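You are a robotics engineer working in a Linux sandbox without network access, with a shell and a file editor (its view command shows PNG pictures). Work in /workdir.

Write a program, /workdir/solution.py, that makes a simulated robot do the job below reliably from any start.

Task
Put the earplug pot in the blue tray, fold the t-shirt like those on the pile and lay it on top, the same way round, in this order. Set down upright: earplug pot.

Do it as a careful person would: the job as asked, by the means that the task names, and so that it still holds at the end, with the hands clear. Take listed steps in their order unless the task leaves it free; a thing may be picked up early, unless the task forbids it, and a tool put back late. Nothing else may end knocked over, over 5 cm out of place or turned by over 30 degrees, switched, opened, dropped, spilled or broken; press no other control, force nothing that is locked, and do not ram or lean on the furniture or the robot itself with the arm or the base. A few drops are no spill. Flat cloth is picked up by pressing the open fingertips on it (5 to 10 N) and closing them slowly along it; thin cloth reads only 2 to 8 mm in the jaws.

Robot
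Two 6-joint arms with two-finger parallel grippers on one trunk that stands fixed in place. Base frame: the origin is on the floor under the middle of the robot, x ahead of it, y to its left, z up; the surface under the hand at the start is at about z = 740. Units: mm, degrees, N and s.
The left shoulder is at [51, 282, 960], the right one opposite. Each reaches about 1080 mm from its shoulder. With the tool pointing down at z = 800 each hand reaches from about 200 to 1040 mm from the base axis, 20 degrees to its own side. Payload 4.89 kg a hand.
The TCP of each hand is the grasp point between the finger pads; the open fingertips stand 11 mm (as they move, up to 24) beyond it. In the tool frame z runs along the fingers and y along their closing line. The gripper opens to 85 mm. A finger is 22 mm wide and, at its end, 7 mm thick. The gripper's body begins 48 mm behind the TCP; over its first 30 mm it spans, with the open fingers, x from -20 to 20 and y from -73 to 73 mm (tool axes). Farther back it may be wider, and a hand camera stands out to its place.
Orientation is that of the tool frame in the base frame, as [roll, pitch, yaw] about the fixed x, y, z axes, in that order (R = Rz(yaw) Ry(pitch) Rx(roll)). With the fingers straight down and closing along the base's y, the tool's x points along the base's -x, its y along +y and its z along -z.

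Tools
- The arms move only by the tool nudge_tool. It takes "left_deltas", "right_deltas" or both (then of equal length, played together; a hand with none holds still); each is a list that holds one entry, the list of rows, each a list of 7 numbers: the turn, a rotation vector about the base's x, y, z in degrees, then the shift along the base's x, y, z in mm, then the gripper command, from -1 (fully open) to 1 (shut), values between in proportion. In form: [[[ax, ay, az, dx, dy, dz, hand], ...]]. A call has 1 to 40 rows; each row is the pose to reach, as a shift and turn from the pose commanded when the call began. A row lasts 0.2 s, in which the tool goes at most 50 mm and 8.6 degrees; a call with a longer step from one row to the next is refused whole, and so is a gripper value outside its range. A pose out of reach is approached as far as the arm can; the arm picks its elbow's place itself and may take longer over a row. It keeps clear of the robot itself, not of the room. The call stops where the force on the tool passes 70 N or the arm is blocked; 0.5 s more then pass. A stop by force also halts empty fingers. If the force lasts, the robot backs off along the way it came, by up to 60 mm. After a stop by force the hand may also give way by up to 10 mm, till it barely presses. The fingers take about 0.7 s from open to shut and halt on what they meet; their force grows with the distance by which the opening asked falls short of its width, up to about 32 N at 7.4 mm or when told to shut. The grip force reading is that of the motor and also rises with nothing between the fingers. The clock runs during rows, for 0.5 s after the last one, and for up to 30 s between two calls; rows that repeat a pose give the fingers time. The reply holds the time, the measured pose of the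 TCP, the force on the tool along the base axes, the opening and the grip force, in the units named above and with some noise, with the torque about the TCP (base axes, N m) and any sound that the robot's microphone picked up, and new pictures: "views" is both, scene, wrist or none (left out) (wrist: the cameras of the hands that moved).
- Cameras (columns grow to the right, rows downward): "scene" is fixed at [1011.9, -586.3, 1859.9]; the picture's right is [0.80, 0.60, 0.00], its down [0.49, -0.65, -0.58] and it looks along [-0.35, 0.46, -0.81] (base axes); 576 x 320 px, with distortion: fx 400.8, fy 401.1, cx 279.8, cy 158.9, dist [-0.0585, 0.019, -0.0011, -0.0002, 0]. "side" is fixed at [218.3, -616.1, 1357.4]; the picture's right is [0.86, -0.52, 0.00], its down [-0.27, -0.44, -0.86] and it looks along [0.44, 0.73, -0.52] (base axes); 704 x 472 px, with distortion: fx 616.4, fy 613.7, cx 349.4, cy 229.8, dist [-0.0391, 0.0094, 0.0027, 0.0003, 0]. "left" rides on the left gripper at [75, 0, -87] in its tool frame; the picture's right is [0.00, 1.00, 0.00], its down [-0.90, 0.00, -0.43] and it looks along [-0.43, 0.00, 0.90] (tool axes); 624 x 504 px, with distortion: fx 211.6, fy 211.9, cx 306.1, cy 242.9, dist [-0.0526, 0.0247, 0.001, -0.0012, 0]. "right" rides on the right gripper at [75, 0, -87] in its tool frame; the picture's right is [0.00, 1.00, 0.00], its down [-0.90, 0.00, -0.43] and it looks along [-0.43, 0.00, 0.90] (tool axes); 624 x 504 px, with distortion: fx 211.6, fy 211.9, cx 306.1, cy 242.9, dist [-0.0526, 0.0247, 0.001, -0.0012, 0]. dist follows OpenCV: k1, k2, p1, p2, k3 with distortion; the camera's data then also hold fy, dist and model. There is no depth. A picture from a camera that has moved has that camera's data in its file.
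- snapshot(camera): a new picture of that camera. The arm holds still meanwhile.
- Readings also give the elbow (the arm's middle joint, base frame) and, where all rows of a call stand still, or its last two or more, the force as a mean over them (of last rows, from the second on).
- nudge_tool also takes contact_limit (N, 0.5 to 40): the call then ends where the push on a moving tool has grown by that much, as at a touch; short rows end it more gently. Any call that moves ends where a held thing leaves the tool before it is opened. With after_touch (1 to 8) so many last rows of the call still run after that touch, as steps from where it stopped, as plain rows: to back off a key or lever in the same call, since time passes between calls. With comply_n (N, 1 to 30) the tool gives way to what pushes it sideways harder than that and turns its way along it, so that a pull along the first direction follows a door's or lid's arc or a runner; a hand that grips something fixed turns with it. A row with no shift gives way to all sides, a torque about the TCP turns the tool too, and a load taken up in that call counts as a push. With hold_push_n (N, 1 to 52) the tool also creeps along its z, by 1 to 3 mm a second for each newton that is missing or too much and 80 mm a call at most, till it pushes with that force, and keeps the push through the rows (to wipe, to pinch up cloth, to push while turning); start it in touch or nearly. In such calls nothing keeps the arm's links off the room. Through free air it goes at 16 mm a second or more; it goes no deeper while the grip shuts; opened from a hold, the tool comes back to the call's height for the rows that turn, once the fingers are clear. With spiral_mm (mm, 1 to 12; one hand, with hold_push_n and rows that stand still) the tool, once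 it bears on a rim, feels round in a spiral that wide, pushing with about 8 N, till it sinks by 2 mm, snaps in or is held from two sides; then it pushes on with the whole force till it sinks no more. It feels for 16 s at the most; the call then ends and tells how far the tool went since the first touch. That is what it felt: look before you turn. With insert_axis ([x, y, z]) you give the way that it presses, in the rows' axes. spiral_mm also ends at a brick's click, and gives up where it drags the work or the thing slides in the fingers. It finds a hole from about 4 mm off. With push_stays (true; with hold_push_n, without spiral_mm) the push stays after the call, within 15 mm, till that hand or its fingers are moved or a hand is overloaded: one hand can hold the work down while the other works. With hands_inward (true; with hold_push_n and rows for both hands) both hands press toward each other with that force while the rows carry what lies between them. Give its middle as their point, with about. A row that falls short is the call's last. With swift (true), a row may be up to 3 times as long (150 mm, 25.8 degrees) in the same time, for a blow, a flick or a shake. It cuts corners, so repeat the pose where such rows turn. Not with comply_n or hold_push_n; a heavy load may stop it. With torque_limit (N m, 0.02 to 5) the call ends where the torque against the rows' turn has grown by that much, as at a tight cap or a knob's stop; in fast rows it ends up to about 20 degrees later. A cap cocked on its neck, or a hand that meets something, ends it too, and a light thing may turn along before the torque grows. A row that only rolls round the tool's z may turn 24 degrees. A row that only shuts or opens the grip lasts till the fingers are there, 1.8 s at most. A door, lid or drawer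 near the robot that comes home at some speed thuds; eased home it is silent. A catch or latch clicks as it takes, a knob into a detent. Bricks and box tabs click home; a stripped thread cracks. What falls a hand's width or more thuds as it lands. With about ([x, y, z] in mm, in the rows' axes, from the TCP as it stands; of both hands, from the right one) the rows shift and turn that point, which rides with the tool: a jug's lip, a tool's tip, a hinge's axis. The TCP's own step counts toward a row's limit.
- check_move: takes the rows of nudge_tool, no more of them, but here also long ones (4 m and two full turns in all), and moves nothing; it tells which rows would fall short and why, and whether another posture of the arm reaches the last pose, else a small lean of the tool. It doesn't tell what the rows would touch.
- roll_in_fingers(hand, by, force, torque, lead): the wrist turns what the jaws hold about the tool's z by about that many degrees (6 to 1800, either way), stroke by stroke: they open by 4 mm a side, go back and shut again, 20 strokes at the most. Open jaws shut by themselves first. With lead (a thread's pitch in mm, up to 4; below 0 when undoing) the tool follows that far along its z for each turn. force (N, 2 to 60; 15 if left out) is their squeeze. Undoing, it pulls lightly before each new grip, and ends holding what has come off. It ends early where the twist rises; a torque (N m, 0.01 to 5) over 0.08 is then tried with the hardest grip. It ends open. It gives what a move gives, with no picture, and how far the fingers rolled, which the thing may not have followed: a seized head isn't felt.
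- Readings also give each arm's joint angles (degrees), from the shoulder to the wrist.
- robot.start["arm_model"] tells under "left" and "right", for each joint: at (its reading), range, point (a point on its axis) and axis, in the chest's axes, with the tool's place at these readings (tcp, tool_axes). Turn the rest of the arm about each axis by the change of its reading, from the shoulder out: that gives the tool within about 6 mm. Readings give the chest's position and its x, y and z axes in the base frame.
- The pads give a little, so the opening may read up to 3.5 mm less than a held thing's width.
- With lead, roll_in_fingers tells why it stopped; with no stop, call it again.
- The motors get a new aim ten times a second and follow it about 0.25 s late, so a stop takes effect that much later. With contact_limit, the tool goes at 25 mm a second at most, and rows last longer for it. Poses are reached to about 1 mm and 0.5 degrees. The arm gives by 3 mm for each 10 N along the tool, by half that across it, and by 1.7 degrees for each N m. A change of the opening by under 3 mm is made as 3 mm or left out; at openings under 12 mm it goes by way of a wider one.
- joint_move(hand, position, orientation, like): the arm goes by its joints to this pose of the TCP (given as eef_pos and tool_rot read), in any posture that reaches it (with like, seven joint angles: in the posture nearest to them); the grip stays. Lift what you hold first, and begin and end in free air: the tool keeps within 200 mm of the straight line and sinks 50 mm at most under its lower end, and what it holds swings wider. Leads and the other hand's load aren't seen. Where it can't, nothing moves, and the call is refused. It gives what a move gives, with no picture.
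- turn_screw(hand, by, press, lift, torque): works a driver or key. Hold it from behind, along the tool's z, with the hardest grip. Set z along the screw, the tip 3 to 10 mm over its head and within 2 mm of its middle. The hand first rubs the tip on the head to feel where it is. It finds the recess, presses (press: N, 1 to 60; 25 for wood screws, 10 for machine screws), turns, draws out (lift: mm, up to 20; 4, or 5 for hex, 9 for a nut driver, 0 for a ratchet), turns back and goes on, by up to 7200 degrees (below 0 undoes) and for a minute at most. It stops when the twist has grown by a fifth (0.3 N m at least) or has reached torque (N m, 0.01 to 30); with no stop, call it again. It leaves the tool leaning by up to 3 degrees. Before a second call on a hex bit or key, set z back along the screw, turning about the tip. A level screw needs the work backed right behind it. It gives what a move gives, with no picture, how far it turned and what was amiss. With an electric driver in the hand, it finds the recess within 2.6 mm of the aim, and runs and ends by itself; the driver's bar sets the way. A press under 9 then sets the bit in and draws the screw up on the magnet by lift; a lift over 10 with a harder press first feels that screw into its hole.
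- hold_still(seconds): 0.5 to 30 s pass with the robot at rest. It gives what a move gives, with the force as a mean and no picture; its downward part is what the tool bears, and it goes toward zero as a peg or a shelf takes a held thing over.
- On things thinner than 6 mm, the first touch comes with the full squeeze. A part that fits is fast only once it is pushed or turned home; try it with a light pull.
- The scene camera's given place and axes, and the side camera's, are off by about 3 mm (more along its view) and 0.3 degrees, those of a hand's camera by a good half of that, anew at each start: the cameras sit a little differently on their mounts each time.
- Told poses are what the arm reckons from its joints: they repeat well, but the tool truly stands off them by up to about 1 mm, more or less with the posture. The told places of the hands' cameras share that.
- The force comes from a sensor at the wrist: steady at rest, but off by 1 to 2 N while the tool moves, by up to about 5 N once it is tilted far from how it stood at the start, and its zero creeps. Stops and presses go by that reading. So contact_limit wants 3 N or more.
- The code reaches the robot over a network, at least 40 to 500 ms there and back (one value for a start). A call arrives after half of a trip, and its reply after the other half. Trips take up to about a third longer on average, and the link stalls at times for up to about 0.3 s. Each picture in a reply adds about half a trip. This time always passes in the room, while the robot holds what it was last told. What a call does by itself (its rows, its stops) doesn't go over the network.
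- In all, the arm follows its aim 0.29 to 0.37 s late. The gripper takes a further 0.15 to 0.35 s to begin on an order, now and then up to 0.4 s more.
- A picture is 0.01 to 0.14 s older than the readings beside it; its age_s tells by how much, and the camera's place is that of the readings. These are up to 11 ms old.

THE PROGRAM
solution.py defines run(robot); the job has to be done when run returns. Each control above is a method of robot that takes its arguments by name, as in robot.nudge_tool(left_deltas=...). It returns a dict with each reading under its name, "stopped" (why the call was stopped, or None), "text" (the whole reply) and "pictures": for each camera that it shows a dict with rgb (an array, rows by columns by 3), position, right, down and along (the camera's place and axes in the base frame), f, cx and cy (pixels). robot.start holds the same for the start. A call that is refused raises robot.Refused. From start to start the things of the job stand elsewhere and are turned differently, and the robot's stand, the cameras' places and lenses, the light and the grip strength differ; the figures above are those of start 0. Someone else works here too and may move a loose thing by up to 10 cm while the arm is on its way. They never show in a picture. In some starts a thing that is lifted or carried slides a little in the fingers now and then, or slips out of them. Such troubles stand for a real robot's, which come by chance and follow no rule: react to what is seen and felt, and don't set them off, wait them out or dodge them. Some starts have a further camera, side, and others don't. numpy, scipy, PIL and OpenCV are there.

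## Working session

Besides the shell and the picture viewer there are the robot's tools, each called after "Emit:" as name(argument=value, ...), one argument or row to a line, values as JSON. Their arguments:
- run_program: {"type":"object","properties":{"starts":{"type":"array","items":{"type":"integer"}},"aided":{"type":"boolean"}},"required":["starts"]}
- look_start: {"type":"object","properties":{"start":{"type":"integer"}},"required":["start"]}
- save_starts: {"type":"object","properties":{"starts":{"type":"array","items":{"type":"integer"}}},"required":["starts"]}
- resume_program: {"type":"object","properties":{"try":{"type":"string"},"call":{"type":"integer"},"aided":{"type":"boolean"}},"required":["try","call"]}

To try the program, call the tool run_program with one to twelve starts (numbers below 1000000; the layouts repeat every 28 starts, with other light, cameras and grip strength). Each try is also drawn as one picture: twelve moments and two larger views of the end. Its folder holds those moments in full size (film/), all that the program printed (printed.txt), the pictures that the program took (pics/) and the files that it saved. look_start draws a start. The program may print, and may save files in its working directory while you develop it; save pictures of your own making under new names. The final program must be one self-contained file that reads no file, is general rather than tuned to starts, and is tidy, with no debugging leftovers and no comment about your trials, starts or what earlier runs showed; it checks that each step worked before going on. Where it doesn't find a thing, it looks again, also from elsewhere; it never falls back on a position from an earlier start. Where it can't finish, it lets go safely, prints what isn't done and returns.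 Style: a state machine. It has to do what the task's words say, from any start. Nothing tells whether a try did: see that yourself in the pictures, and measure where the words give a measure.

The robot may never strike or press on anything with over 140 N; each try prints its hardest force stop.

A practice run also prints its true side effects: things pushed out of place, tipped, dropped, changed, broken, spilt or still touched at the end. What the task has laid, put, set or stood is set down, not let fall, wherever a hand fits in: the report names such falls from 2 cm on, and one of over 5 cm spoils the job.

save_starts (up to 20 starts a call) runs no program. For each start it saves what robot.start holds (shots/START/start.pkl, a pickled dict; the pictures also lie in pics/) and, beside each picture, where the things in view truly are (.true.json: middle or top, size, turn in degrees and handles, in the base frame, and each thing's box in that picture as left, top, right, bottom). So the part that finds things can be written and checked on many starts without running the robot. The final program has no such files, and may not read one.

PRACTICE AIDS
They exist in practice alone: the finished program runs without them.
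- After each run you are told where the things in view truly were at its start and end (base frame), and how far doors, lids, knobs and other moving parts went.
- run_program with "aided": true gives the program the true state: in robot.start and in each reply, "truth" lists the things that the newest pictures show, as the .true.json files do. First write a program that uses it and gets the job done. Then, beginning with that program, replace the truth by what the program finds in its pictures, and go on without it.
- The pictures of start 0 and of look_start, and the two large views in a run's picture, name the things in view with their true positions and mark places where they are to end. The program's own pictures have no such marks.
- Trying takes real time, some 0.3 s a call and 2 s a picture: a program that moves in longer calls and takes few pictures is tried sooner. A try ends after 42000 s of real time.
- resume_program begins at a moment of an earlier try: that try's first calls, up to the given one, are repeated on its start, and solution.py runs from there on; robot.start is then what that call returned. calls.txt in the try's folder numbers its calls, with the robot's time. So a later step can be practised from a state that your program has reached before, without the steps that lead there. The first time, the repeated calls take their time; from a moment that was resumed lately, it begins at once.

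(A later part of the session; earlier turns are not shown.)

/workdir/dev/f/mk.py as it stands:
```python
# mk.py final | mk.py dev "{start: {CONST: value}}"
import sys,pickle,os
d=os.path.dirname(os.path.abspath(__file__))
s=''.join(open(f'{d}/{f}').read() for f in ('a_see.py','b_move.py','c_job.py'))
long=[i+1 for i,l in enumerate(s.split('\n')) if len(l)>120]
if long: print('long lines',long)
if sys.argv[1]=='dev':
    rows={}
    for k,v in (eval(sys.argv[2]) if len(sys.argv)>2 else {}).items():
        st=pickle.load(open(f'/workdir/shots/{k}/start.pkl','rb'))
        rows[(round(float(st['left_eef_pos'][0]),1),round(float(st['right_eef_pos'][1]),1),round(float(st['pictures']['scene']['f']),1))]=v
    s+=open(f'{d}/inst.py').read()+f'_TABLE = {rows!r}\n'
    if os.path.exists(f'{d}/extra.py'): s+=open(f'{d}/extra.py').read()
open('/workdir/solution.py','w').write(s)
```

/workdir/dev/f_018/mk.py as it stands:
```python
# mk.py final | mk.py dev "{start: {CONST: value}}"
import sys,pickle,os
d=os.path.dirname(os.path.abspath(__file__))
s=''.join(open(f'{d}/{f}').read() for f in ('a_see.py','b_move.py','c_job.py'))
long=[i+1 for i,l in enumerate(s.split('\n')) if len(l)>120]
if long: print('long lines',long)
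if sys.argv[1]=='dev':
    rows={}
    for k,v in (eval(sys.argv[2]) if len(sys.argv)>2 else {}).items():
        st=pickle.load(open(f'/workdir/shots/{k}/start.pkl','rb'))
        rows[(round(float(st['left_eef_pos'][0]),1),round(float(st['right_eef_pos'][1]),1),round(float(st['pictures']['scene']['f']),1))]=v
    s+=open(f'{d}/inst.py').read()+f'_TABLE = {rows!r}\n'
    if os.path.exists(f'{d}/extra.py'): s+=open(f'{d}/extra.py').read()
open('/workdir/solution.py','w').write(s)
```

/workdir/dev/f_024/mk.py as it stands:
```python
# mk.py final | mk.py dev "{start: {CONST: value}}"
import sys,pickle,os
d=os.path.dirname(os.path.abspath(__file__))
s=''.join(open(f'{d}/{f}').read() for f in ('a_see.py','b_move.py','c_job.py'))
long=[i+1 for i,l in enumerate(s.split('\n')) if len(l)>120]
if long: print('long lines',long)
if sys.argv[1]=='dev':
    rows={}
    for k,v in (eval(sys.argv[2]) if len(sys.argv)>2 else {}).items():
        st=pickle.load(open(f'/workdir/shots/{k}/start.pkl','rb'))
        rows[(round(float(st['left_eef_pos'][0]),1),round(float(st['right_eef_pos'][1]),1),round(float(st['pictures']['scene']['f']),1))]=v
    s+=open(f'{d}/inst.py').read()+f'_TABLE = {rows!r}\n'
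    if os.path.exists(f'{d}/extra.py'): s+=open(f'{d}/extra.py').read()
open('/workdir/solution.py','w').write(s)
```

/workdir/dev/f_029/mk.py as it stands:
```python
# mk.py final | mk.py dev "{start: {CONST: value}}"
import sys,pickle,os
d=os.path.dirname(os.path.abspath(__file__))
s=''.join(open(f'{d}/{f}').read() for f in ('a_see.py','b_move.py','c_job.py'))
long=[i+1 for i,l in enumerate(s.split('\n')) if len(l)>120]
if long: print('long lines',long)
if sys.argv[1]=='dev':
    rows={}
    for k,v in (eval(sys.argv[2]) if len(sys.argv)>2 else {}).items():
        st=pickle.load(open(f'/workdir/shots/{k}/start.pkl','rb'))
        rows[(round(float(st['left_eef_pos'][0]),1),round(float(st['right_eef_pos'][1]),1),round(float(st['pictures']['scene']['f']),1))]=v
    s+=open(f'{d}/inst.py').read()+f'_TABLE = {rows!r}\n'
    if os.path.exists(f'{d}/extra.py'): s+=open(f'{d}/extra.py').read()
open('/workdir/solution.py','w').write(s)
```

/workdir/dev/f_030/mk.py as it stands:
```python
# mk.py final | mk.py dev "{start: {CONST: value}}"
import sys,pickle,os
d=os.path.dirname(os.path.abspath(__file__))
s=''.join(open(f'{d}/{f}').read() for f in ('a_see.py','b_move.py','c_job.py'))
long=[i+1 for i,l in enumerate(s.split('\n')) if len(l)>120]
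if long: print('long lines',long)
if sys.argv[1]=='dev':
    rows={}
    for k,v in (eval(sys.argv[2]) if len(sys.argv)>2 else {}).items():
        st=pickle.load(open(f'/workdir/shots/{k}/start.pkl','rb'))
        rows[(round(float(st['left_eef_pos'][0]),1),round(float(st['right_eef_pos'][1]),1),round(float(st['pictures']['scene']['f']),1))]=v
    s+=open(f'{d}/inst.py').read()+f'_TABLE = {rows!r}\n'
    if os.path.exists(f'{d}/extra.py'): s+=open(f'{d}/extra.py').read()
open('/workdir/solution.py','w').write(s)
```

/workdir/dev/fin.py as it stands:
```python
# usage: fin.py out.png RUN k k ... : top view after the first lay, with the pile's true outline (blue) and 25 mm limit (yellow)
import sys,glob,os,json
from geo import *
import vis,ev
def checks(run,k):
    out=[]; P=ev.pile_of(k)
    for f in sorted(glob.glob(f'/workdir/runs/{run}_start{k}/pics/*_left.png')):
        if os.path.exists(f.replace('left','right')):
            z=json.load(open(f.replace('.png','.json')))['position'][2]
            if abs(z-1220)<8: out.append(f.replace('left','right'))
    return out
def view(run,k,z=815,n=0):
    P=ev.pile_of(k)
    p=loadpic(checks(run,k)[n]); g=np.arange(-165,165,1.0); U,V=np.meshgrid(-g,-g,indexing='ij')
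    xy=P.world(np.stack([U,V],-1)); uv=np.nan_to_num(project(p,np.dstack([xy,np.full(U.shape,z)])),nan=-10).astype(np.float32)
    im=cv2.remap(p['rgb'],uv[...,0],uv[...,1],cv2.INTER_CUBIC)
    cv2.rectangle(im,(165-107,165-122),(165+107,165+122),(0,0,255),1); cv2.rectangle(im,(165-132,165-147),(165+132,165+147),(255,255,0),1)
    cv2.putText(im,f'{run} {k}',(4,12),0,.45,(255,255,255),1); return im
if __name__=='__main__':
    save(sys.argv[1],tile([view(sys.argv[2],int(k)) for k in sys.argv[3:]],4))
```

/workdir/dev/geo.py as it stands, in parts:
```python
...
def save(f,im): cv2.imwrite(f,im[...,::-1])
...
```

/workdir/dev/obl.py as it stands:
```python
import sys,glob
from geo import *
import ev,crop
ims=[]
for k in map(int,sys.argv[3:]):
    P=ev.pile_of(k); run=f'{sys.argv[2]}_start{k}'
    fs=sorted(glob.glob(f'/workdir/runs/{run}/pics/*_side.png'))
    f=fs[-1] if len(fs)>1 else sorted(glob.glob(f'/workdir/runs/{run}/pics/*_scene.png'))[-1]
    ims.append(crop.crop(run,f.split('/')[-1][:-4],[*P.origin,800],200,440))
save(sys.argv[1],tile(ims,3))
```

```bash
cd /workdir/dev; sed -n 40,75p /workdir/runs/034_start24/log.txt | cut -c1-330; for k in 179 26 43 48 97 45 174 156 163; do grep -h '^side 1' /workdir/runs/034_start$k/log.txt | cut -c1-130; done
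```

```text
  t=36.1 (123) see_cloth/look: l [730,363,1149] d[0,0,0] s721 F[-0.8,0.8,-0.6] w85.2 g0.0 | r [661,-60,1049] d[0,1,0] s686 F[-1.5,0.0,0.9] w85.2 g0.0  
shirt [462.0, 355.7] -0.51 182.2 499.0 0.99 bench 418.4 pull to [435.5, 211.4] 7.5
== fold_side
  t=40.1 (139) fold_side/pinch: l [813,102,746] d[0,0,1] s707 F[-0.5,0.1,0.3] w33.5 g0.1 | r [481,182,745] d[0,0,0] s624 F[-1.4,-0.2,0.4] w34.0 g0.1  
  t=44.0 (269) fold_side/pinch: l [820,115,742] d[0,0,-3] s709 F[-0.9,-1.0,5.1] w2.0 g13.8 | r [481,198,743] d[1,0,-2] s636 F[-0.4,-2.9,5.0] w2.5 g8.3  
  t=46.7 (474) fold_side/carry: l [824,22,745] d[0,0,-4] s753 F[-0.1,0.0,-0.2] w2.0 g13.8 | r [476,50,746] d[-1,-1,-3] s518 F[-0.6,-0.2,0.0] w2.5 g7.9  
  t=50.5 (623) fold_side/carry: l [789,291,761] d[0,1,1] s600 F[0.4,1.0,-0.9] w2.0 g13.3 | r [460,180,758] d[0,0,0] s725 F[-3.1,-1.6,-1.0] w2.5 g8.1  
  t=55.3 (843) fold_side/release: l [786,315,808] d[0,0,0] s600 F[0.7,1.4,-1.1] w1.5 g34.4 | r [457,205,806] d[0,0,0] s752 F[-2.5,-0.7,-1.9] w0.0 g28.5  
  t=61.5 (1212) fold_side/release: l [785,315,807] d[-1,0,0] s600 F[0.6,1.1,-0.8] w0.8 g33.6  
== check_side
  t=64.7 (1307) see_cloth/look: l [699,236,1149] d[0,0,0] s715 F[-0.1,-0.4,-0.8] w85.2 g0.1 | r [660,-61,1049] d[0,0,0] s686 F[-1.0,-0.5,0.1] w85.2 g0.0  
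side -1 [431.9, 205.0] 8.5 {-1: (101.4, 96.9, 83.5), 1: (181.7, 182.7, 272.5)} ({cen: [684,288,744], cor: [[938,228,742],[776,540,742],[408,388,742],[453,108,746]], top: 761, own: [[446,183,750],[408,388,742],[776,540,742],[765,353,760]], nec: [913,283,742]})
== fold_side
  t=69.1 (1330) fold_side/pinch: l [739,506,745] d[0,0,0] s573 F[-0.4,-0.2,-0.5] w34.0 g0.0 | r [426,380,745] d[0,1,0] s770 F[-0.5,-0.3,0.0] w34.0 g0.0  
  t=72.8 (1498) fold_side/pinch: l [749,495,743] d[1,0,-3] s583 F[-1.2,1.7,6.0] w3.5 g34.9 | r [428,365,743] d[0,0,-2] s759 F[-1.4,0.4,5.5] w3.5 g14.9  
  t=76.7 (1614) fold_side/carry: l [786,247,765] d[-1,0,-3] s700 F[-0.7,-0.1,-1.4] w3.5 g35.2 | r [445,249,754] d[0,-1,-4] s565 F[0.0,-0.5,2.2] w3.2 g14.8  
  t=81.3 (1690) fold_side/release: l [789,222,812] d[0,0,0] s717 F[-0.1,-0.2,-1.6] w0.0 g25.1 | r [450,225,802] d[1,0,0] s549 F[-0.8,-0.8,1.4] w0.0 g25.1  
== check_side
  t=84.4 (1701) see_cloth/look: l [696,233,1149] d[1,0,0] s712 F[0.3,0.3,-0.7] w85.2 g0.1 | r [661,-61,1050] d[0,-1,1] s686 F[-1.4,0.1,0.0] w85.2 g0.1  
side 1 [428.4, 207.7] 8.9 {-1: (101.8, 98.7, 85.4), 1: (97.0, 100.5, 101.2)} ({cen: [685,258,747], cor: [[937,234,742],[894,372,748],[418,302,752],[451,111,746]], top: 772, own: [[443,185,750],[435,237,753],[815,222,764],[760,344,756]], nec: [910,289,742]})
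== fold_half
  t=89.0 (1720) fold_half/pinch: l [426,277,747] d[0,0,0] s253 F[0.2,0.4,0.1] w36.0 g0.0 | r [448,130,746] d[0,0,-1] s545 F[-1.2,-0.5,1.4] w36.0 g0.0  
  t=92.8 (1816) fold_half/pinch: l [441,279,744] d[0,0,-3] s269 F[-1.4,-0.7,6.1] w4.0 g9.2 | r [464,134,744] d[0,1,-2] s556 F[-2.6,-0.8,6.5] w3.5 g9.9  
  t=95.3 (1888) fold_half/carry: l [306,253,754] d[1,1,-2] s181 F[0.3,0.2,-0.4] w4.0 g8.4 | r [328,105,753] d[0,-1,-3] s464 F[-0.4,0.3,-0.1] w3.5 g9.2  
  t=98.3 (1987) fold_half/carry: l [526,296,953] d[0,0,0] s457 F[-0.1,-0.1,-0.6] w4.0 g7.9 | r [552,151,956] d[0,1,0] s682 F[-0.7,-1.1,0.8] w3.5 g9.3  
inhand [538.8, 223.4] 11.2 -221.0 163.0 193.6 (-5.5, 9.9) [538.6, 224.6] 11.5 ({cen: [597,240,790], cor: [[804,209,742],[760,347,748],[490,307,784],[529,129,761]], top: 969, own: [[564,200,964],[544,258,969],[682,196,763],[627,318,755]], nec: [777,263,742]})
  t=101.7 (2116) fold_half/carry: l [740,341,769] d[0,0,1] s624 F[-0.9,-0.1,-0.9] w4.0 g8.5 | r [770,196,769] d[0,0,1] s791 F[-0.5,-1.3,2.0] w3.5 g9.9  
  t=107.0 (2228) fold_half/release: l [749,343,822] d[0,0,0] s642 F[-0.1,-0.3,-0.9] w0.0 g28.6 | r [774,180,819] d[0,0,0] s789 F[-0.9,-0.7,0.6] w0.0 g27.8  
== check_half
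  t=111.3 (2241) see_cloth/look: l [721,248,1029] d[0,0,0] s661 F[-0.2,-0.1,-0.6] w85.2 g0.0 | r [661,-61,1049] d[0,-1,0] s686 F[-1.1,-0.3,0.7] w84.8 g0.1  
pack [666.1, 248.0] 13.1 (247.1, 196.9) 0.92 ({cen: [658,252,752], cor: [[811,211,742],[746,366,766],[533,314,758],[571,137,745]], top: 779, own: [[781,253,744],[760,313,746],[699,197,751],[638,321,754]], nec: [785,265,742]})
folded True
== turn_round
  t=116.8 (2263) turn_round: l [666,248,749] d[0,0,0] s519 F[-0.2,-0.3,0.1] w85.2 g0.1  
  t=124.0 (2556) turn_round: l [577,238,736] d[1,0,-13] s434 F[-0.6,0.2,7.0] w86.5 g2.9  
  t=125.5 (2607) see_cloth/look: l [576,238,830] d[-55,0,-199] s589 F[-0.2,-0.2,0.0] w85.2 g0.0 | r [661,-61,1049] d[0,0,0] s686 F[-0.4,-0.6,0.0] w84.8 g0.0 FAIL stopped in row 3 (left hand): the held thing left the tool; the commanded pose is now the 
side 1 [434.9, 192.8] 2.6 {-1: (102.5, 102.9, 100.7), 1: (96.2, 98.4, 98.6)} ({cen: [697,205,748], cor: [[923,132,748],[910,306,75
side 1 [467.2, 166.2] 1.54 {-1: (91.7, 93.4, 93.3), 1: (100.6, 101.6, 103.1)} ({cen: [730,179,747], cor: [[954,97,743],[944,277,74
side 1 [458.6, 172.8] 4.1 {-1: (106.8, 110.3, 109.9), 1: (93.8, 94.9, 91.4)} ({cen: [720,191,747], cor: [[939,108,748],[955,271,74
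side 1 [441.3, 176.0] 4.7 {-1: (94.4, 98.5, 100.7), 1: (95.3, 98.4, 99.7)} ({cen: [701,201,748], cor: [[928,134,742],[914,306,746]
side 1 [419.7, 158.2] 0.23 {-1: (101.9, 100.2, 97.2), 1: (98.6, 103.6, 106.9)} ({cen: [684,163,747], cor: [[902,67,748],[897,262,7
side 1 [430.3, 196.3] 4.2 {-1: (94.8, 95.8, 97.7), 1: (96.9, 100.7, 101.9)} ({cen: [690,218,748], cor: [[922,157,743],[905,319,746
side 1 [442.2, 193.1] -0.55 {-1: (94.4, 95.2, 94.9), 1: (98.6, 102.7, 106.1)} ({cen: [703,191,747], cor: [[923,103,750],[922,283,7
side 1 [484.1, 162.4] 7.4 {-1: (94.8, 100.0, 101.6), 1: (98.2, 100.2, 96.7)} ({cen: [744,198,748], cor: [[972,132,745],[952,312,74
side 1 [347.5, 236.5] 5.6 {-1: (96.5, 99.5, 101.8), 1: (96.8, 99.3, 99.5)} ({cen: [607,264,747], cor: [[828,186,751],[814,379,751]
```

```bash
cd /workdir/dev; ls f; python f/mk.py final; cp -r f f_035; cp ../solution.py solution_035.py; python -m pyflakes ../solution.py 2>&1 | head; grep -n "truth\|open(\|log(" ../solution.py; wc ../solution.py; timeout 500 python sim2.py 6 11 | tail -15
```

```text
a_see.py
b_move.py
c_job.py
extra_lay.py
extra_tip.py
extra_tipfull.py
inst.py
mk.py
python3.13: No module named pyflakes
487:    red = np.log(sample(pic, pic["rgb"][..., 0], xy, z) + 10).reshape(shape)
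 1263  7691 62482 ../solution.py
11 hem [344. 260.] 1 pile [ 480. -339.] 6 Done.
```

Emit:
run_program(
  starts=[196,199,201,203,206,208,210,213,215,218,220,222],
)

```text
start 196: the program ran to its end; ended at 150 s after 44 calls; force stops 0; side effects: none; picture: runs/035_start196/film.png
truly, at the start (base frame, mm): earplug pot middle [800.0, -77.0, 766.0], turned -107.0 degrees; tray top [749.0, -209.0, 744.0], turned -67.0 degrees; small t-shirt middle [587.0, 254.0, 742.0], its own corners (two of the hem, then the upper outer ends) [[340.0, 55.0, 742.0], [316.0, 419.0, 742.0], [695.0, 537.0, 743.0], [732.0, -11.0, 743.0]], the middle of its top edge [810.0, 270.0, 742.0], 100% lying open; folded t-shirt middle [497.0, -256.0, 792.0], turned -84.0 degrees; folded t-shirt middle [504.0, -244.0, 771.0], turned -83.0 degrees; blue tray middle [749.0, -209.0, 757.0], turned -67.0 degrees; folded t-shirt middle [499.0, -253.0, 750.0], turned -85.0 degrees; carton middle [1000.0, -350.0, 810.0], turned -94.0 degrees
truly, at the end (base frame, mm): earplug pot middle [747.0, -209.0, 770.0], turned -117.0 degrees; tray top [749.0, -209.0, 744.0], turned -67.0 degrees; small t-shirt middle [487.0, -257.0, 814.0], its own corners (two of the hem, then the upper outer ends) [[587.0, -205.0, 808.0], [588.0, -289.0, 807.0], [528.0, -208.0, 813.0], [549.0, -294.0, 827.0]], the middle of its top edge [613.0, -239.0, 803.0], 29% lying open; folded t-shirt middle [497.0, -256.0, 792.0], turned -84.0 degrees; folded t-shirt middle [504.0, -244.0, 771.0], turned -83.0 degrees; folded t-shirt middle [499.0, -253.0, 750.0], turned -85.0 degrees; blue tray middle [749.0, -209.0, 757.0], turned -67.0 degrees
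Done.

start 199: the program ran to its end; ended at 158 s after 46 calls; force stops 0; side effects: none; picture: runs/035_start199/film.png
truly, at the start (base frame, mm): earplug pot middle [638.0, -101.0, 766.0], turned 96.0 degrees; tray top [863.0, -170.0, 744.0], turned -84.0 degrees; small t-shirt middle [686.0, 234.0, 742.0], its own corners (two of the hem, then the upper outer ends) [[418.0, 65.0, 742.0], [435.0, 429.0, 742.0], [826.0, 503.0, 743.0], [800.0, -46.0, 742.0]], the middle of its top edge [910.0, 224.0, 742.0], 100% lying open; folded t-shirt middle [521.0, -281.0, 792.0], turned -85.0 degrees; folded t-shirt middle [528.0, -271.0, 771.0], turned -84.0 degrees; folded t-shirt middle [524.0, -280.0, 750.0], turned -87.0 degrees; blue tray middle [863.0, -170.0, 757.0], turned -84.0 degrees
truly, at the end (base frame, mm): earplug pot middle [862.0, -170.0, 770.0], turned 77.0 degrees; tray top [863.0, -170.0, 744.0], turned -84.0 degrees; small t-shirt middle [511.0, -282.0, 815.0], its own corners (two of the hem, then the upper outer ends) [[614.0, -229.0, 810.0], [617.0, -317.0, 808.0], [554.0, -251.0, 811.0], [562.0, -319.0, 827.0]], the middle of its top edge [639.0, -263.0, 802.0], 28% lying open; folded t-shirt middle [521.0, -281.0, 792.0], turned -85.0 degrees; folded t-shirt middle [528.0, -271.0, 771.0], turned -84.0 degrees; folded t-shirt middle [524.0, -280.0, 750.0], turned -87.0 degrees
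Done.

start 201: the program ran to its end; ended at 146 s after 44 calls; force stops 0; side effects: none; picture: runs/035_start201/film.png
truly, at the start (base frame, mm): earplug pot middle [928.0, -233.0, 766.0], turned -62.0 degrees; tray top [754.0, -304.0, 744.0], turned 75.0 degrees; small t-shirt middle [633.0, 183.0, 742.0], its own corners (two of the hem, then the upper outer ends) [[367.0, 10.0, 742.0], [380.0, 374.0, 742.0], [770.0, 452.0, 743.0], [750.0, -96.0, 743.0]], the middle of its top edge [857.0, 174.0, 742.0], 100% lying open; folded t-shirt middle [520.0, -308.0, 792.0], turned -88.0 degrees; folded t-shirt middle [527.0, -300.0, 771.0], turned -87.0 degrees; folded t-shirt middle [520.0, -309.0, 750.0], turned -89.0 degrees; blue tray middle [754.0, -304.0, 757.0], turned 75.0 degrees
truly, at the end (base frame, mm): earplug pot middle [755.0, -307.0, 770.0], turned -62.0 degrees; tray top [754.0, -304.0, 744.0], turned 75.0 degrees; small t-shirt middle [517.0, -312.0, 814.0], its own corners (two of the hem, then the upper outer ends) [[611.0, -258.0, 810.0], [600.0, -343.0, 809.0], [565.0, -276.0, 814.0], [582.0, -350.0, 830.0]], the middle of its top edge [644.0, -290.0, 794.0], 29% lying open; folded t-shirt middle [520.0, -308.0, 792.0], turned -88.0 degrees; folded t-shirt middle [527.0, -300.0, 771.0], turned -87.0 degrees; folded t-shirt middle [520.0, -309.0, 750.0], turned -89.0 degrees; blue tray middle [754.0, -304.0, 757.0], turned 75.0 degrees
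Done.

start 203: the program ran to its end; ended at 154 s after 44 calls; force stops 0; side effects: none; picture: runs/035_start203/film.png
truly, at the start (base frame, mm): earplug pot middle [898.0, -224.0, 766.0], turned -129.0 degrees; tray top [803.0, -370.0, 744.0], turned -75.0 degrees; small t-shirt middle [703.0, 130.0, 742.0], its own corners (two of the hem, then the upper outer ends) [[437.0, -44.0, 742.0], [450.0, 321.0, 742.0], [839.0, 399.0, 743.0], [820.0, -149.0, 743.0]], the middle of its top edge [927.0, 122.0, 742.0], 100% lying open; folded t-shirt middle [578.0, -292.0, 792.0], turned -92.0 degrees; blue tray middle [803.0, -370.0, 757.0], turned -75.0 degrees; folded t-shirt middle [582.0, -288.0, 771.0], turned -91.0 degrees; folded t-shirt middle [577.0, -296.0, 750.0], turned -93.0 degrees
truly, at the end (base frame, mm): earplug pot middle [804.0, -367.0, 770.0], turned -128.0 degrees; tray top [803.0, -370.0, 744.0], turned -75.0 degrees; small t-shirt middle [570.0, -296.0, 815.0], its own corners (two of the hem, then the upper outer ends) [[676.0, -249.0, 810.0], [660.0, -339.0, 812.0], [611.0, -260.0, 811.0], [624.0, -323.0, 832.0]], the middle of its top edge [697.0, -300.0, 803.0], 27% lying open; folded t-shirt middle [578.0, -292.0, 792.0], turned -92.0 degrees; folded t-shirt middle [582.0, -288.0, 771.0], turned -91.0 degrees; folded t-shirt middle [577.0, -296.0, 750.0], turned -93.0 degrees; blue tray middle [803.0, -370.0, 757.0], turned -75.0 degrees
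Done.

start 206: the program ran to its end; ended at 153 s after 44 calls; force stops 0; side effects: none; picture: runs/035_start206/film.png
truly, at the start (base frame, mm): earplug pot middle [686.0, -187.0, 766.0], turned -9.0 degrees; tray top [916.0, -151.0, 744.0], turned 82.0 degrees; small t-shirt middle [685.0, 170.0, 742.0], its own corners (two of the hem, then the upper outer ends) [[437.0, -28.0, 742.0], [414.0, 336.0, 742.0], [794.0, 452.0, 743.0], [829.0, -96.0, 743.0]], the middle of its top edge [909.0, 184.0, 742.0], 100% lying open; folded t-shirt middle [585.0, -369.0, 792.0], turned -104.0 degrees; folded t-shirt middle [590.0, -372.0, 771.0], turned -103.0 degrees; folded t-shirt middle [583.0, -375.0, 750.0], turned -106.0 degrees
truly, at the end (base frame, mm): earplug pot middle [917.0, -154.0, 770.0], turned -12.0 degrees; tray top [916.0, -151.0, 744.0], turned 82.0 degrees; small t-shirt middle [578.0, -365.0, 815.0], its own corners (two of the hem, then the upper outer ends) [[688.0, -356.0, 816.0], [663.0, -440.0, 814.0], [632.0, -326.0, 812.0], [616.0, -416.0, 831.0]], the middle of its top edge [703.0, -388.0, 801.0], 28% lying open; folded t-shirt middle [585.0, -369.0, 792.0], turned -104.0 degrees; folded t-shirt middle [590.0, -372.0, 771.0], turned -103.0 degrees; folded t-shirt middle [583.0, -375.0, 750.0], turned -106.0 degrees
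Done.

start 208: the program ran to its end; ended at 164 s after 46 calls; force stops 0; side effects: none; picture: runs/035_start208/film.png
truly, at the start (base frame, mm): earplug pot middle [740.0, -71.0, 766.0], turned -66.0 degrees; tray top [849.0, -263.0, 744.0], turned -64.0 degrees; small t-shirt middle [683.0, 259.0, 742.0], its own corners (two of the hem, then the upper outer ends) [[410.0, 98.0, 742.0], [439.0, 462.0, 742.0], [832.0, 522.0, 743.0], [787.0, -25.0, 742.0]], the middle of its top edge [906.0, 241.0, 742.0], 100% lying open; folded t-shirt middle [574.0, -233.0, 792.0], turned -97.0 degrees; folded t-shirt middle [579.0, -233.0, 771.0], turned -96.0 degrees; folded t-shirt middle [573.0, -240.0, 750.0], turned -99.0 degrees; blue tray middle [849.0, -263.0, 757.0], turned -64.0 degrees
truly, at the end (base frame, mm): earplug pot middle [847.0, -260.0, 770.0], turned -66.0 degrees; tray top [849.0, -263.0, 744.0], turned -64.0 degrees; small t-shirt middle [564.0, -230.0, 815.0], its own corners (two of the hem, then the upper outer ends) [[666.0, -203.0, 807.0], [644.0, -283.0, 808.0], [611.0, -193.0, 817.0], [633.0, -259.0, 823.0]], the middle of its top edge [695.0, -249.0, 803.0], 29% lying open; folded t-shirt middle [574.0, -233.0, 792.0], turned -97.0 degrees; folded t-shirt middle [579.0, -233.0, 771.0], turned -96.0 degrees; folded t-shirt middle [573.0, -240.0, 750.0], turned -99.0 degrees; blue tray middle [849.0, -263.0, 757.0], turned -64.0 degrees
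Done.

start 210: the program ran to its end; ended at 166 s after 44 calls; force stops 0; side effects: none; picture: runs/035_start210/film.png
truly, at the start (base frame, mm): earplug pot middle [601.0, -70.0, 766.0], turned -144.0 degrees; tray top [792.0, -148.0, 744.0], turned -84.0 degrees; small t-shirt middle [580.0, 270.0, 742.0], its own corners (two of the hem, then the upper outer ends) [[324.0, 82.0, 742.0], [317.0, 447.0, 742.0], [701.0, 547.0, 743.0], [713.0, -2.0, 743.0]], the middle of its top edge [804.0, 275.0, 742.0], 100% lying open; folded t-shirt middle [541.0, -269.0, 792.0], turned -70.0 degrees; folded t-shirt middle [545.0, -261.0, 771.0], turned -69.0 degrees; blue tray middle [792.0, -148.0, 757.0], turned -84.0 degrees; folded t-shirt middle [543.0, -267.0, 750.0], turned -72.0 degrees; carton middle [1000.0, -350.0, 810.0], turned -94.0 degrees
truly, at the end (base frame, mm): earplug pot middle [792.0, -146.0, 770.0], turned -104.0 degrees; tray top [792.0, -148.0, 744.0], turned -84.0 degrees; small t-shirt middle [538.0, -274.0, 814.0], its own corners (two of the hem, then the upper outer ends) [[608.0, -210.0, 821.0], [652.0, -278.0, 812.0], [566.0, -216.0, 811.0], [608.0, -301.0, 818.0]], the middle of its top edge [653.0, -218.0, 798.0], 28% lying open; folded t-shirt middle [541.0, -269.0, 792.0], turned -70.0 degrees; folded t-shirt middle [545.0, -261.0, 771.0], turned -69.0 degrees; folded t-shirt middle [543.0, -267.0, 750.0], turned -72.0 degrees; blue tray middle [792.0, -148.0, 757.0], turned -84.0 degrees
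Done.

start 213: the program ran to its end; ended at 157 s after 46 calls; force stops 0; side effects: none; picture: runs/035_start213/film.png
truly, at the start (base frame, mm): earplug pot middle [818.0, -22.0, 766.0], turned -26.0 degrees; tray top [888.0, -140.0, 744.0], turned -54.0 degrees; small t-shirt middle [698.0, 315.0, 742.0], its own corners (two of the hem, then the upper outer ends) [[445.0, 124.0, 742.0], [433.0, 489.0, 742.0], [816.0, 594.0, 743.0], [834.0, 45.0, 742.0]], the middle of its top edge [922.0, 323.0, 742.0], 100% lying open; folded t-shirt middle [564.0, -107.0, 792.0], turned -91.0 degrees; folded t-shirt middle [569.0, -102.0, 771.0], turned -90.0 degrees; folded t-shirt middle [563.0, -110.0, 750.0], turned -93.0 degrees; blue tray middle [888.0, -140.0, 757.0], turned -54.0 degrees
truly, at the end (base frame, mm): earplug pot middle [890.0, -141.0, 770.0], turned -26.0 degrees; tray top [888.0, -140.0, 744.0], turned -54.0 degrees; small t-shirt middle [570.0, -114.0, 816.0], its own corners (two of the hem, then the upper outer ends) [[657.0, -73.0, 814.0], [657.0, -170.0, 810.0], [614.0, -72.0, 827.0], [639.0, -159.0, 825.0]], the middle of its top edge [692.0, -129.0, 790.0], 27% lying open; folded t-shirt middle [564.0, -107.0, 792.0], turned -91.0 degrees; folded t-shirt middle [569.0, -102.0, 771.0], turned -90.0 degrees; folded t-shirt middle [563.0, -110.0, 750.0], turned -93.0 degrees; blue tray middle [888.0, -140.0, 757.0], turned -54.0 degrees
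Done.

start 215: the program ran to its end; ended at 161 s after 46 calls; force stops 0; side effects: none; picture: runs/035_start215/film.png
truly, at the start (base frame, mm): earplug pot middle [695.0, 26.0, 766.0], turned -66.0 degrees; tray top [816.0, -194.0, 744.0], turned -54.0 degrees; small t-shirt middle [783.0, 284.0, 742.0], its own corners (two of the hem, then the upper outer ends) [[511.0, 121.0, 742.0], [537.0, 485.0, 742.0], [930.0, 549.0, 743.0], [889.0, 1.0, 743.0]], the middle of its top edge [1006.0, 268.0, 742.0], 100% lying open; folded t-shirt middle [571.0, -151.0, 792.0], turned -85.0 degrees; folded t-shirt middle [578.0, -140.0, 771.0], turned -84.0 degrees; folded t-shirt middle [574.0, -149.0, 750.0], turned -87.0 degrees; blue tray middle [816.0, -194.0, 757.0], turned -54.0 degrees
truly, at the end (base frame, mm): earplug pot middle [813.0, -195.0, 770.0], turned -87.0 degrees; tray top [816.0, -194.0, 744.0], turned -54.0 degrees; small t-shirt middle [559.0, -153.0, 813.0], its own corners (two of the hem, then the upper outer ends) [[658.0, -95.0, 811.0], [668.0, -183.0, 808.0], [606.0, -99.0, 815.0], [614.0, -196.0, 820.0]], the middle of its top edge [685.0, -131.0, 804.0], 29% lying open; folded t-shirt middle [571.0, -151.0, 792.0], turned -85.0 degrees; folded t-shirt middle [578.0, -140.0, 771.0], turned -84.0 degrees; folded t-shirt middle [574.0, -149.0, 750.0], turned -87.0 degrees; blue tray middle [816.0, -194.0, 757.0], turned -54.0 degrees
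Done.

start 218: the program ran to its end; ended at 144 s after 45 calls; force stops 0; side effects: none; picture: runs/035_start218/film.png
truly, at the start (base frame, mm): earplug pot middle [867.0, -132.0, 766.0], turned -180.0 degrees; tray top [804.0, -275.0, 744.0], turned -95.0 degrees; small t-shirt middle [622.0, 222.0, 742.0], its own corners (two of the hem, then the upper outer ends) [[359.0, 44.0, 742.0], [366.0, 409.0, 742.0], [754.0, 494.0, 743.0], [744.0, -55.0, 743.0]], the middle of its top edge [846.0, 217.0, 742.0], 100% lying open; folded t-shirt middle [543.0, -157.0, 792.0], turned -112.0 degrees; folded t-shirt middle [549.0, -155.0, 771.0], turned -111.0 degrees; folded t-shirt middle [541.0, -157.0, 750.0], turned -114.0 degrees; blue tray middle [804.0, -275.0, 757.0], turned -95.0 degrees
truly, at the end (base frame, mm): earplug pot middle [804.0, -272.0, 770.0], turned -180.0 degrees; tray top [804.0, -275.0, 744.0], turned -95.0 degrees; small t-shirt middle [547.0, -161.0, 815.0], its own corners (two of the hem, then the upper outer ends) [[653.0, -142.0, 806.0], [612.0, -248.0, 808.0], [611.0, -143.0, 815.0], [590.0, -228.0, 829.0]], the middle of its top edge [662.0, -208.0, 788.0], 28% lying open; folded t-shirt middle [543.0, -157.0, 792.0], turned -112.0 degrees; folded t-shirt middle [549.0, -155.0, 771.0], turned -111.0 degrees; folded t-shirt middle [541.0, -157.0, 750.0], turned -114.0 degrees; blue tray middle [804.0, -275.0, 757.0], turned -95.0 degrees
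Done.

start 220: the program ran to its end; ended at 155 s after 45 calls; force stops 0; side effects: none; picture: runs/035_start220/film.png
truly, at the start (base frame, mm): earplug pot middle [828.0, -6.0, 766.0], turned 73.0 degrees; tray top [899.0, -123.0, 744.0], turned -120.0 degrees; small t-shirt middle [726.0, 358.0, 742.0], its own corners (two of the hem, then the upper outer ends) [[466.0, 176.0, 742.0], [467.0, 541.0, 742.0], [853.0, 632.0, 743.0], [852.0, 83.0, 743.0]], the middle of its top edge [950.0, 357.0, 742.0], 100% lying open; folded t-shirt middle [619.0, -57.0, 792.0], turned -78.0 degrees; folded t-shirt middle [625.0, -46.0, 771.0], turned -77.0 degrees; folded t-shirt middle [621.0, -53.0, 750.0], turned -80.0 degrees; blue tray middle [899.0, -123.0, 757.0], turned -120.0 degrees
truly, at the end (base frame, mm): earplug pot middle [901.0, -120.0, 770.0], turned 65.0 degrees; tray top [899.0, -123.0, 744.0], turned -120.0 degrees; small t-shirt middle [612.0, -60.0, 817.0], its own corners (two of the hem, then the upper outer ends) [[679.0, -5.0, 822.0], [726.0, -88.0, 813.0], [633.0, -7.0, 814.0], [671.0, -75.0, 830.0]], the middle of its top edge [735.0, -42.0, 804.0], 26% lying open; folded t-shirt middle [621.0, -57.0, 792.0], turned -77.0 degrees; folded t-shirt middle [625.0, -46.0, 771.0], turned -77.0 degrees; folded t-shirt middle [621.0, -53.0, 750.0], turned -80.0 degrees; blue tray middle [899.0, -123.0, 757.0], turned -120.0 degrees
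Done.

start 222: the program ran to its end; ended at 149 s after 47 calls; force stops 0; side effects: none; picture: runs/035_start222/film.png
truly, at the start (base frame, mm): earplug pot middle [795.0, -191.0, 766.0], turned 176.0 degrees; tray top [864.0, -351.0, 744.0], turned -66.0 degrees; small t-shirt middle [736.0, 193.0, 742.0], its own corners (two of the hem, then the upper outer ends) [[478.0, 8.0, 742.0], [475.0, 373.0, 742.0], [860.0, 469.0, 743.0], [866.0, -80.0, 743.0]], the middle of its top edge [960.0, 195.0, 742.0], 100% lying open; folded t-shirt middle [568.0, -248.0, 792.0], turned -87.0 degrees; folded t-shirt middle [576.0, -239.0, 771.0], turned -86.0 degrees; folded t-shirt middle [570.0, -248.0, 750.0], turned -88.0 degrees; blue tray middle [864.0, -351.0, 757.0], turned -66.0 degrees
truly, at the end (base frame, mm): earplug pot middle [865.0, -350.0, 770.0], turned 175.0 degrees; tray top [864.0, -351.0, 744.0], turned -66.0 degrees; small t-shirt middle [561.0, -250.0, 816.0], its own corners (two of the hem, then the upper outer ends) [[656.0, -209.0, 826.0], [660.0, -291.0, 813.0], [607.0, -206.0, 815.0], [607.0, -284.0, 829.0]], the middle of its top edge [685.0, -235.0, 802.0], 27% lying open; folded t-shirt middle [568.0, -248.0, 792.0], turned -87.0 degrees; folded t-shirt middle [576.0, -239.0, 771.0], turned -86.0 degrees; folded t-shirt middle [570.0, -248.0, 750.0], turned -88.0 degrees; blue tray middle [864.0, -351.0, 757.0], turned -66.0 degrees
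Done.
```

```bash
cd /workdir/dev; python fin.py o.png 035 196 199 201 203 206 208 210 213 215 218 220 222; python obl.py o2.png 035 196 199 201 203 206 208 210 213 215 218 220 222
```

```text
(no output)
```

View /workdir/dev/o.png

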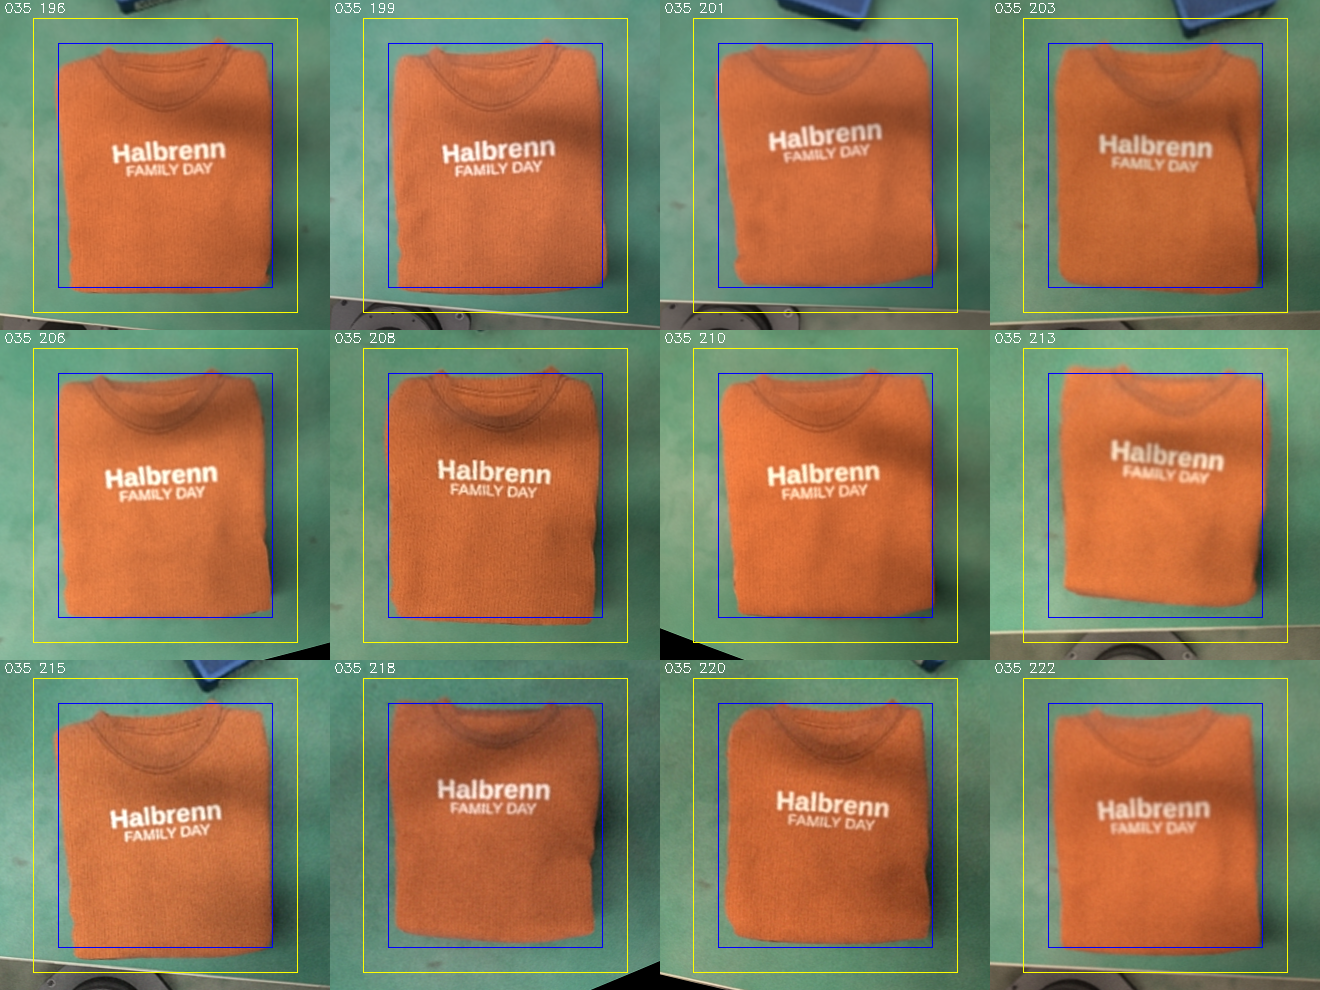

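View /workdir/dev/o2.png

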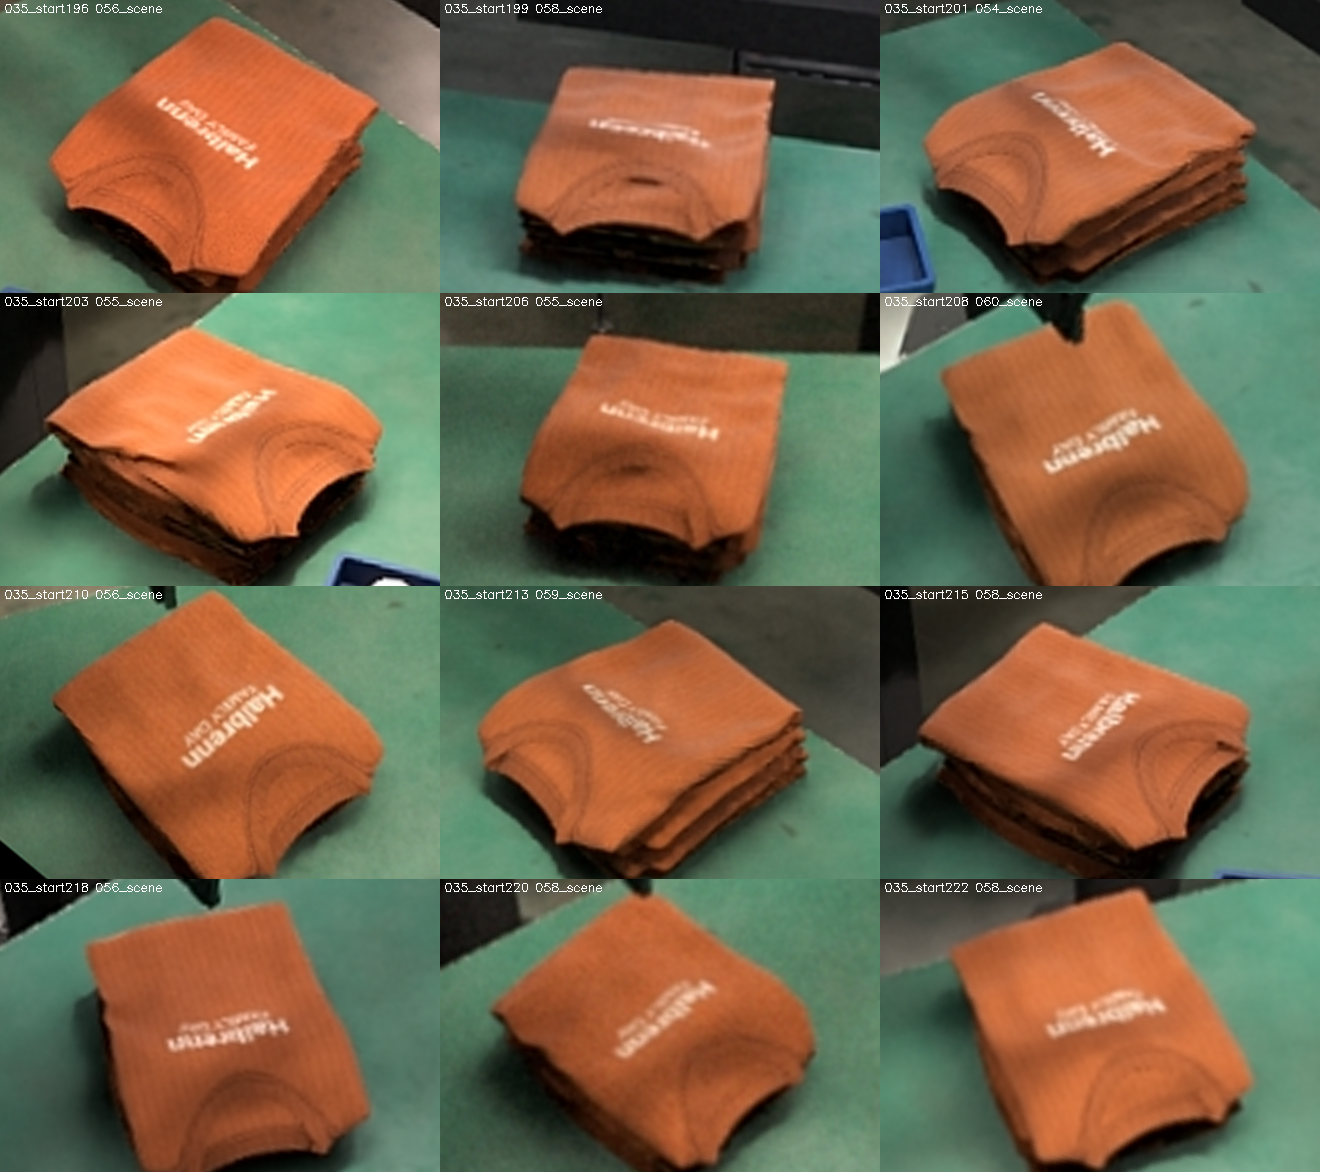

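```bash
cd /workdir/dev; cat ex2.py; python ex2.py 035 2>&1 | tail -20; python - <<'E'
import fin
from geo import *
im=fin.view('035',203)
save('o.png',cv2.resize(im,None,fx=2.5,fy=2.5,interpolation=cv2.INTER_CUBIC))
E
```

```text
from nk2 import *
import json
def pile3(k):
    d=json.load(open(f'/workdir/shots/{k%28}/pics/000_scene.true.json'))['things']
    return sorted((t for t in d if t['name']=='folded t-shirt'),key=lambda t:-t['centre'][2])
E=np.load('ex.npy'); A=[]; i=0
for run in sys.argv[1:]:
  for d in sorted(glob.glob(f'/workdir/runs/{run}_start*')):
    k=int(d.split('start')[1]); P=ev.pile_of(k); P=m.Frame(P.origin,P.yaw); c=fin.checks(run,k)
    if not c: continue
    fs=[f for f in sorted(glob.glob(d+'/pics/*_right.png')) if os.path.exists(f.replace('right','left')) and abs(json.load(open(f.replace('right.png','left.json')))['position'][2]-1139)<8 and abs(json.load(open(f.replace('.png','.json')))['position'][2]-1160)<5]
    p=loadpic(fs[-1]); o=m.nearest_outline(p,786,P.origin); fr,L,W=m.box_of(o,P.yaw); pf=m.print_frame(p,fr,798)
    T=pile3(k); mean=P.local(np.mean([t['centre'] for t in T],0))
    q=loadpic(c[0]); oo=m.nearest_outline(q,816,P.origin); u,v=P.local(oo).T
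    z=u<-85; fv=(v[z].max()+v[z].min())/2; fw=np.ptp(v[z]); z=(u>40)&(u<100); sv=(v[z].max()+v[z].min())/2; sw=np.ptp(v[z])
    row=(k,*P.local(fr.origin),m.wrap(fr.yaw-P.yaw),L,W,*P.local(pf.origin),m.wrap(pf.yaw-P.yaw),*mean,len(T),fv,fw,sv,sw,E[i][10-0],E[i][5]); i+=1
    A.append(row); print(run,' '.join(f'{x:5.1f}' for x in row))
A=np.array(A); np.save('ex2.npy',A)
print('      k   boxU  boxV boxYaw  L     W    prU   prV  prYaw meanU meanV  n   foldV foldW shV  shW  laidYaw backM')
print('mean',' '.join(f'{x:5.1f}' for x in A.mean(0))); print('sd  ',' '.join(f'{x:5.1f}' for x in A.std(0)))
print(np.corrcoef(A[:,[1,2,7,10,12,14,17]].T).round(2))
035 201.0  -0.2  -3.5   1.3 235.1 207.2  -8.4   7.4  -0.4   2.4   2.3   3.0 -10.3 202.4   1.3 214.3   7.0 -122.3
035 203.0  -2.9  -1.3   1.3 236.6 208.8 -11.2   9.7  -0.4   0.7   0.0   3.0  -3.0 200.0  -2.6 206.0  -1.0 -119.2
035 206.0  -0.0  -1.3   0.2 236.3 208.4  -8.2   9.8  -1.0   1.7  -2.7   3.0  -2.0 206.5   4.9 207.6  -6.3 -125.5
035 208.0  -0.5   0.3   0.5 237.5 209.1  -8.8  11.4  -0.8   1.6  -2.2   3.0   2.9 204.5   3.0 214.8   5.8 -121.5
035 210.0  -0.5  -2.6   0.9 237.0 208.8  -8.8   8.9  -1.0   3.0   2.4   3.0  -8.5 200.2  -0.7 212.4   8.6 -133.1
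035 213.0   1.7  -2.7   0.8 233.2 206.1  -6.3   7.8  -0.7   1.3   0.7   3.0  -4.7 192.0  -9.3 209.6   6.9 -125.0
035 215.0  -2.5  -3.1   0.8 236.1 207.8 -10.7   7.5  -0.8   3.7   4.0   3.0  -5.6 202.0   3.2 214.7  -0.1 -134.5
035 218.0  -2.1   0.4   0.7 234.4 206.2 -10.0  12.0  -0.8   1.0   1.1   3.0   0.9 198.5   1.4 210.5   3.2 -124.3
035 220.0   3.0  -2.9   1.8 234.9 207.6  -5.5   8.4   0.6   3.6   4.3   3.0  -2.5 204.6  -1.6 200.6   1.4 -125.6
035 222.0  -4.9  -2.3   1.4 237.0 209.5 -13.5   8.8  -0.4   3.5   2.8   3.0  -4.9 200.0   1.9 201.2  -5.8 -124.2
      k   boxU  boxV boxYaw  L     W    prU   prV  prYaw meanU meanV  n   foldV foldW shV  shW  laidYaw backM
mean 209.2  -1.1  -2.3   1.0 236.0 208.1  -9.3   8.8  -0.6   2.5   1.7   3.0  -4.1 201.7   0.1 209.7   1.8 -125.1
sd     8.2   2.1   1.6   0.4   1.2   1.1   2.1   1.6   0.5   1.1   2.3   0.0   3.5   4.1   3.5   4.9   5.1   4.6
[[ 1.   -0.01 -0.04 -0.1   0.07 -0.36 -0.03]
 [-0.01  1.    0.98 -0.7   0.8   0.26  0.23]
 [-0.04  0.98  1.   -0.66  0.8   0.3   0.23]
 [-0.1  -0.7  -0.66  1.   -0.55 -0.13 -0.27]
 [ 0.07  0.8   0.8  -0.55  1.    0.2   0.33]
 [-0.36  0.26  0.3  -0.13  0.2   1.   -0.08]
 [-0.03  0.23  0.23 -0.27  0.33 -0.08  1.  ]]
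```

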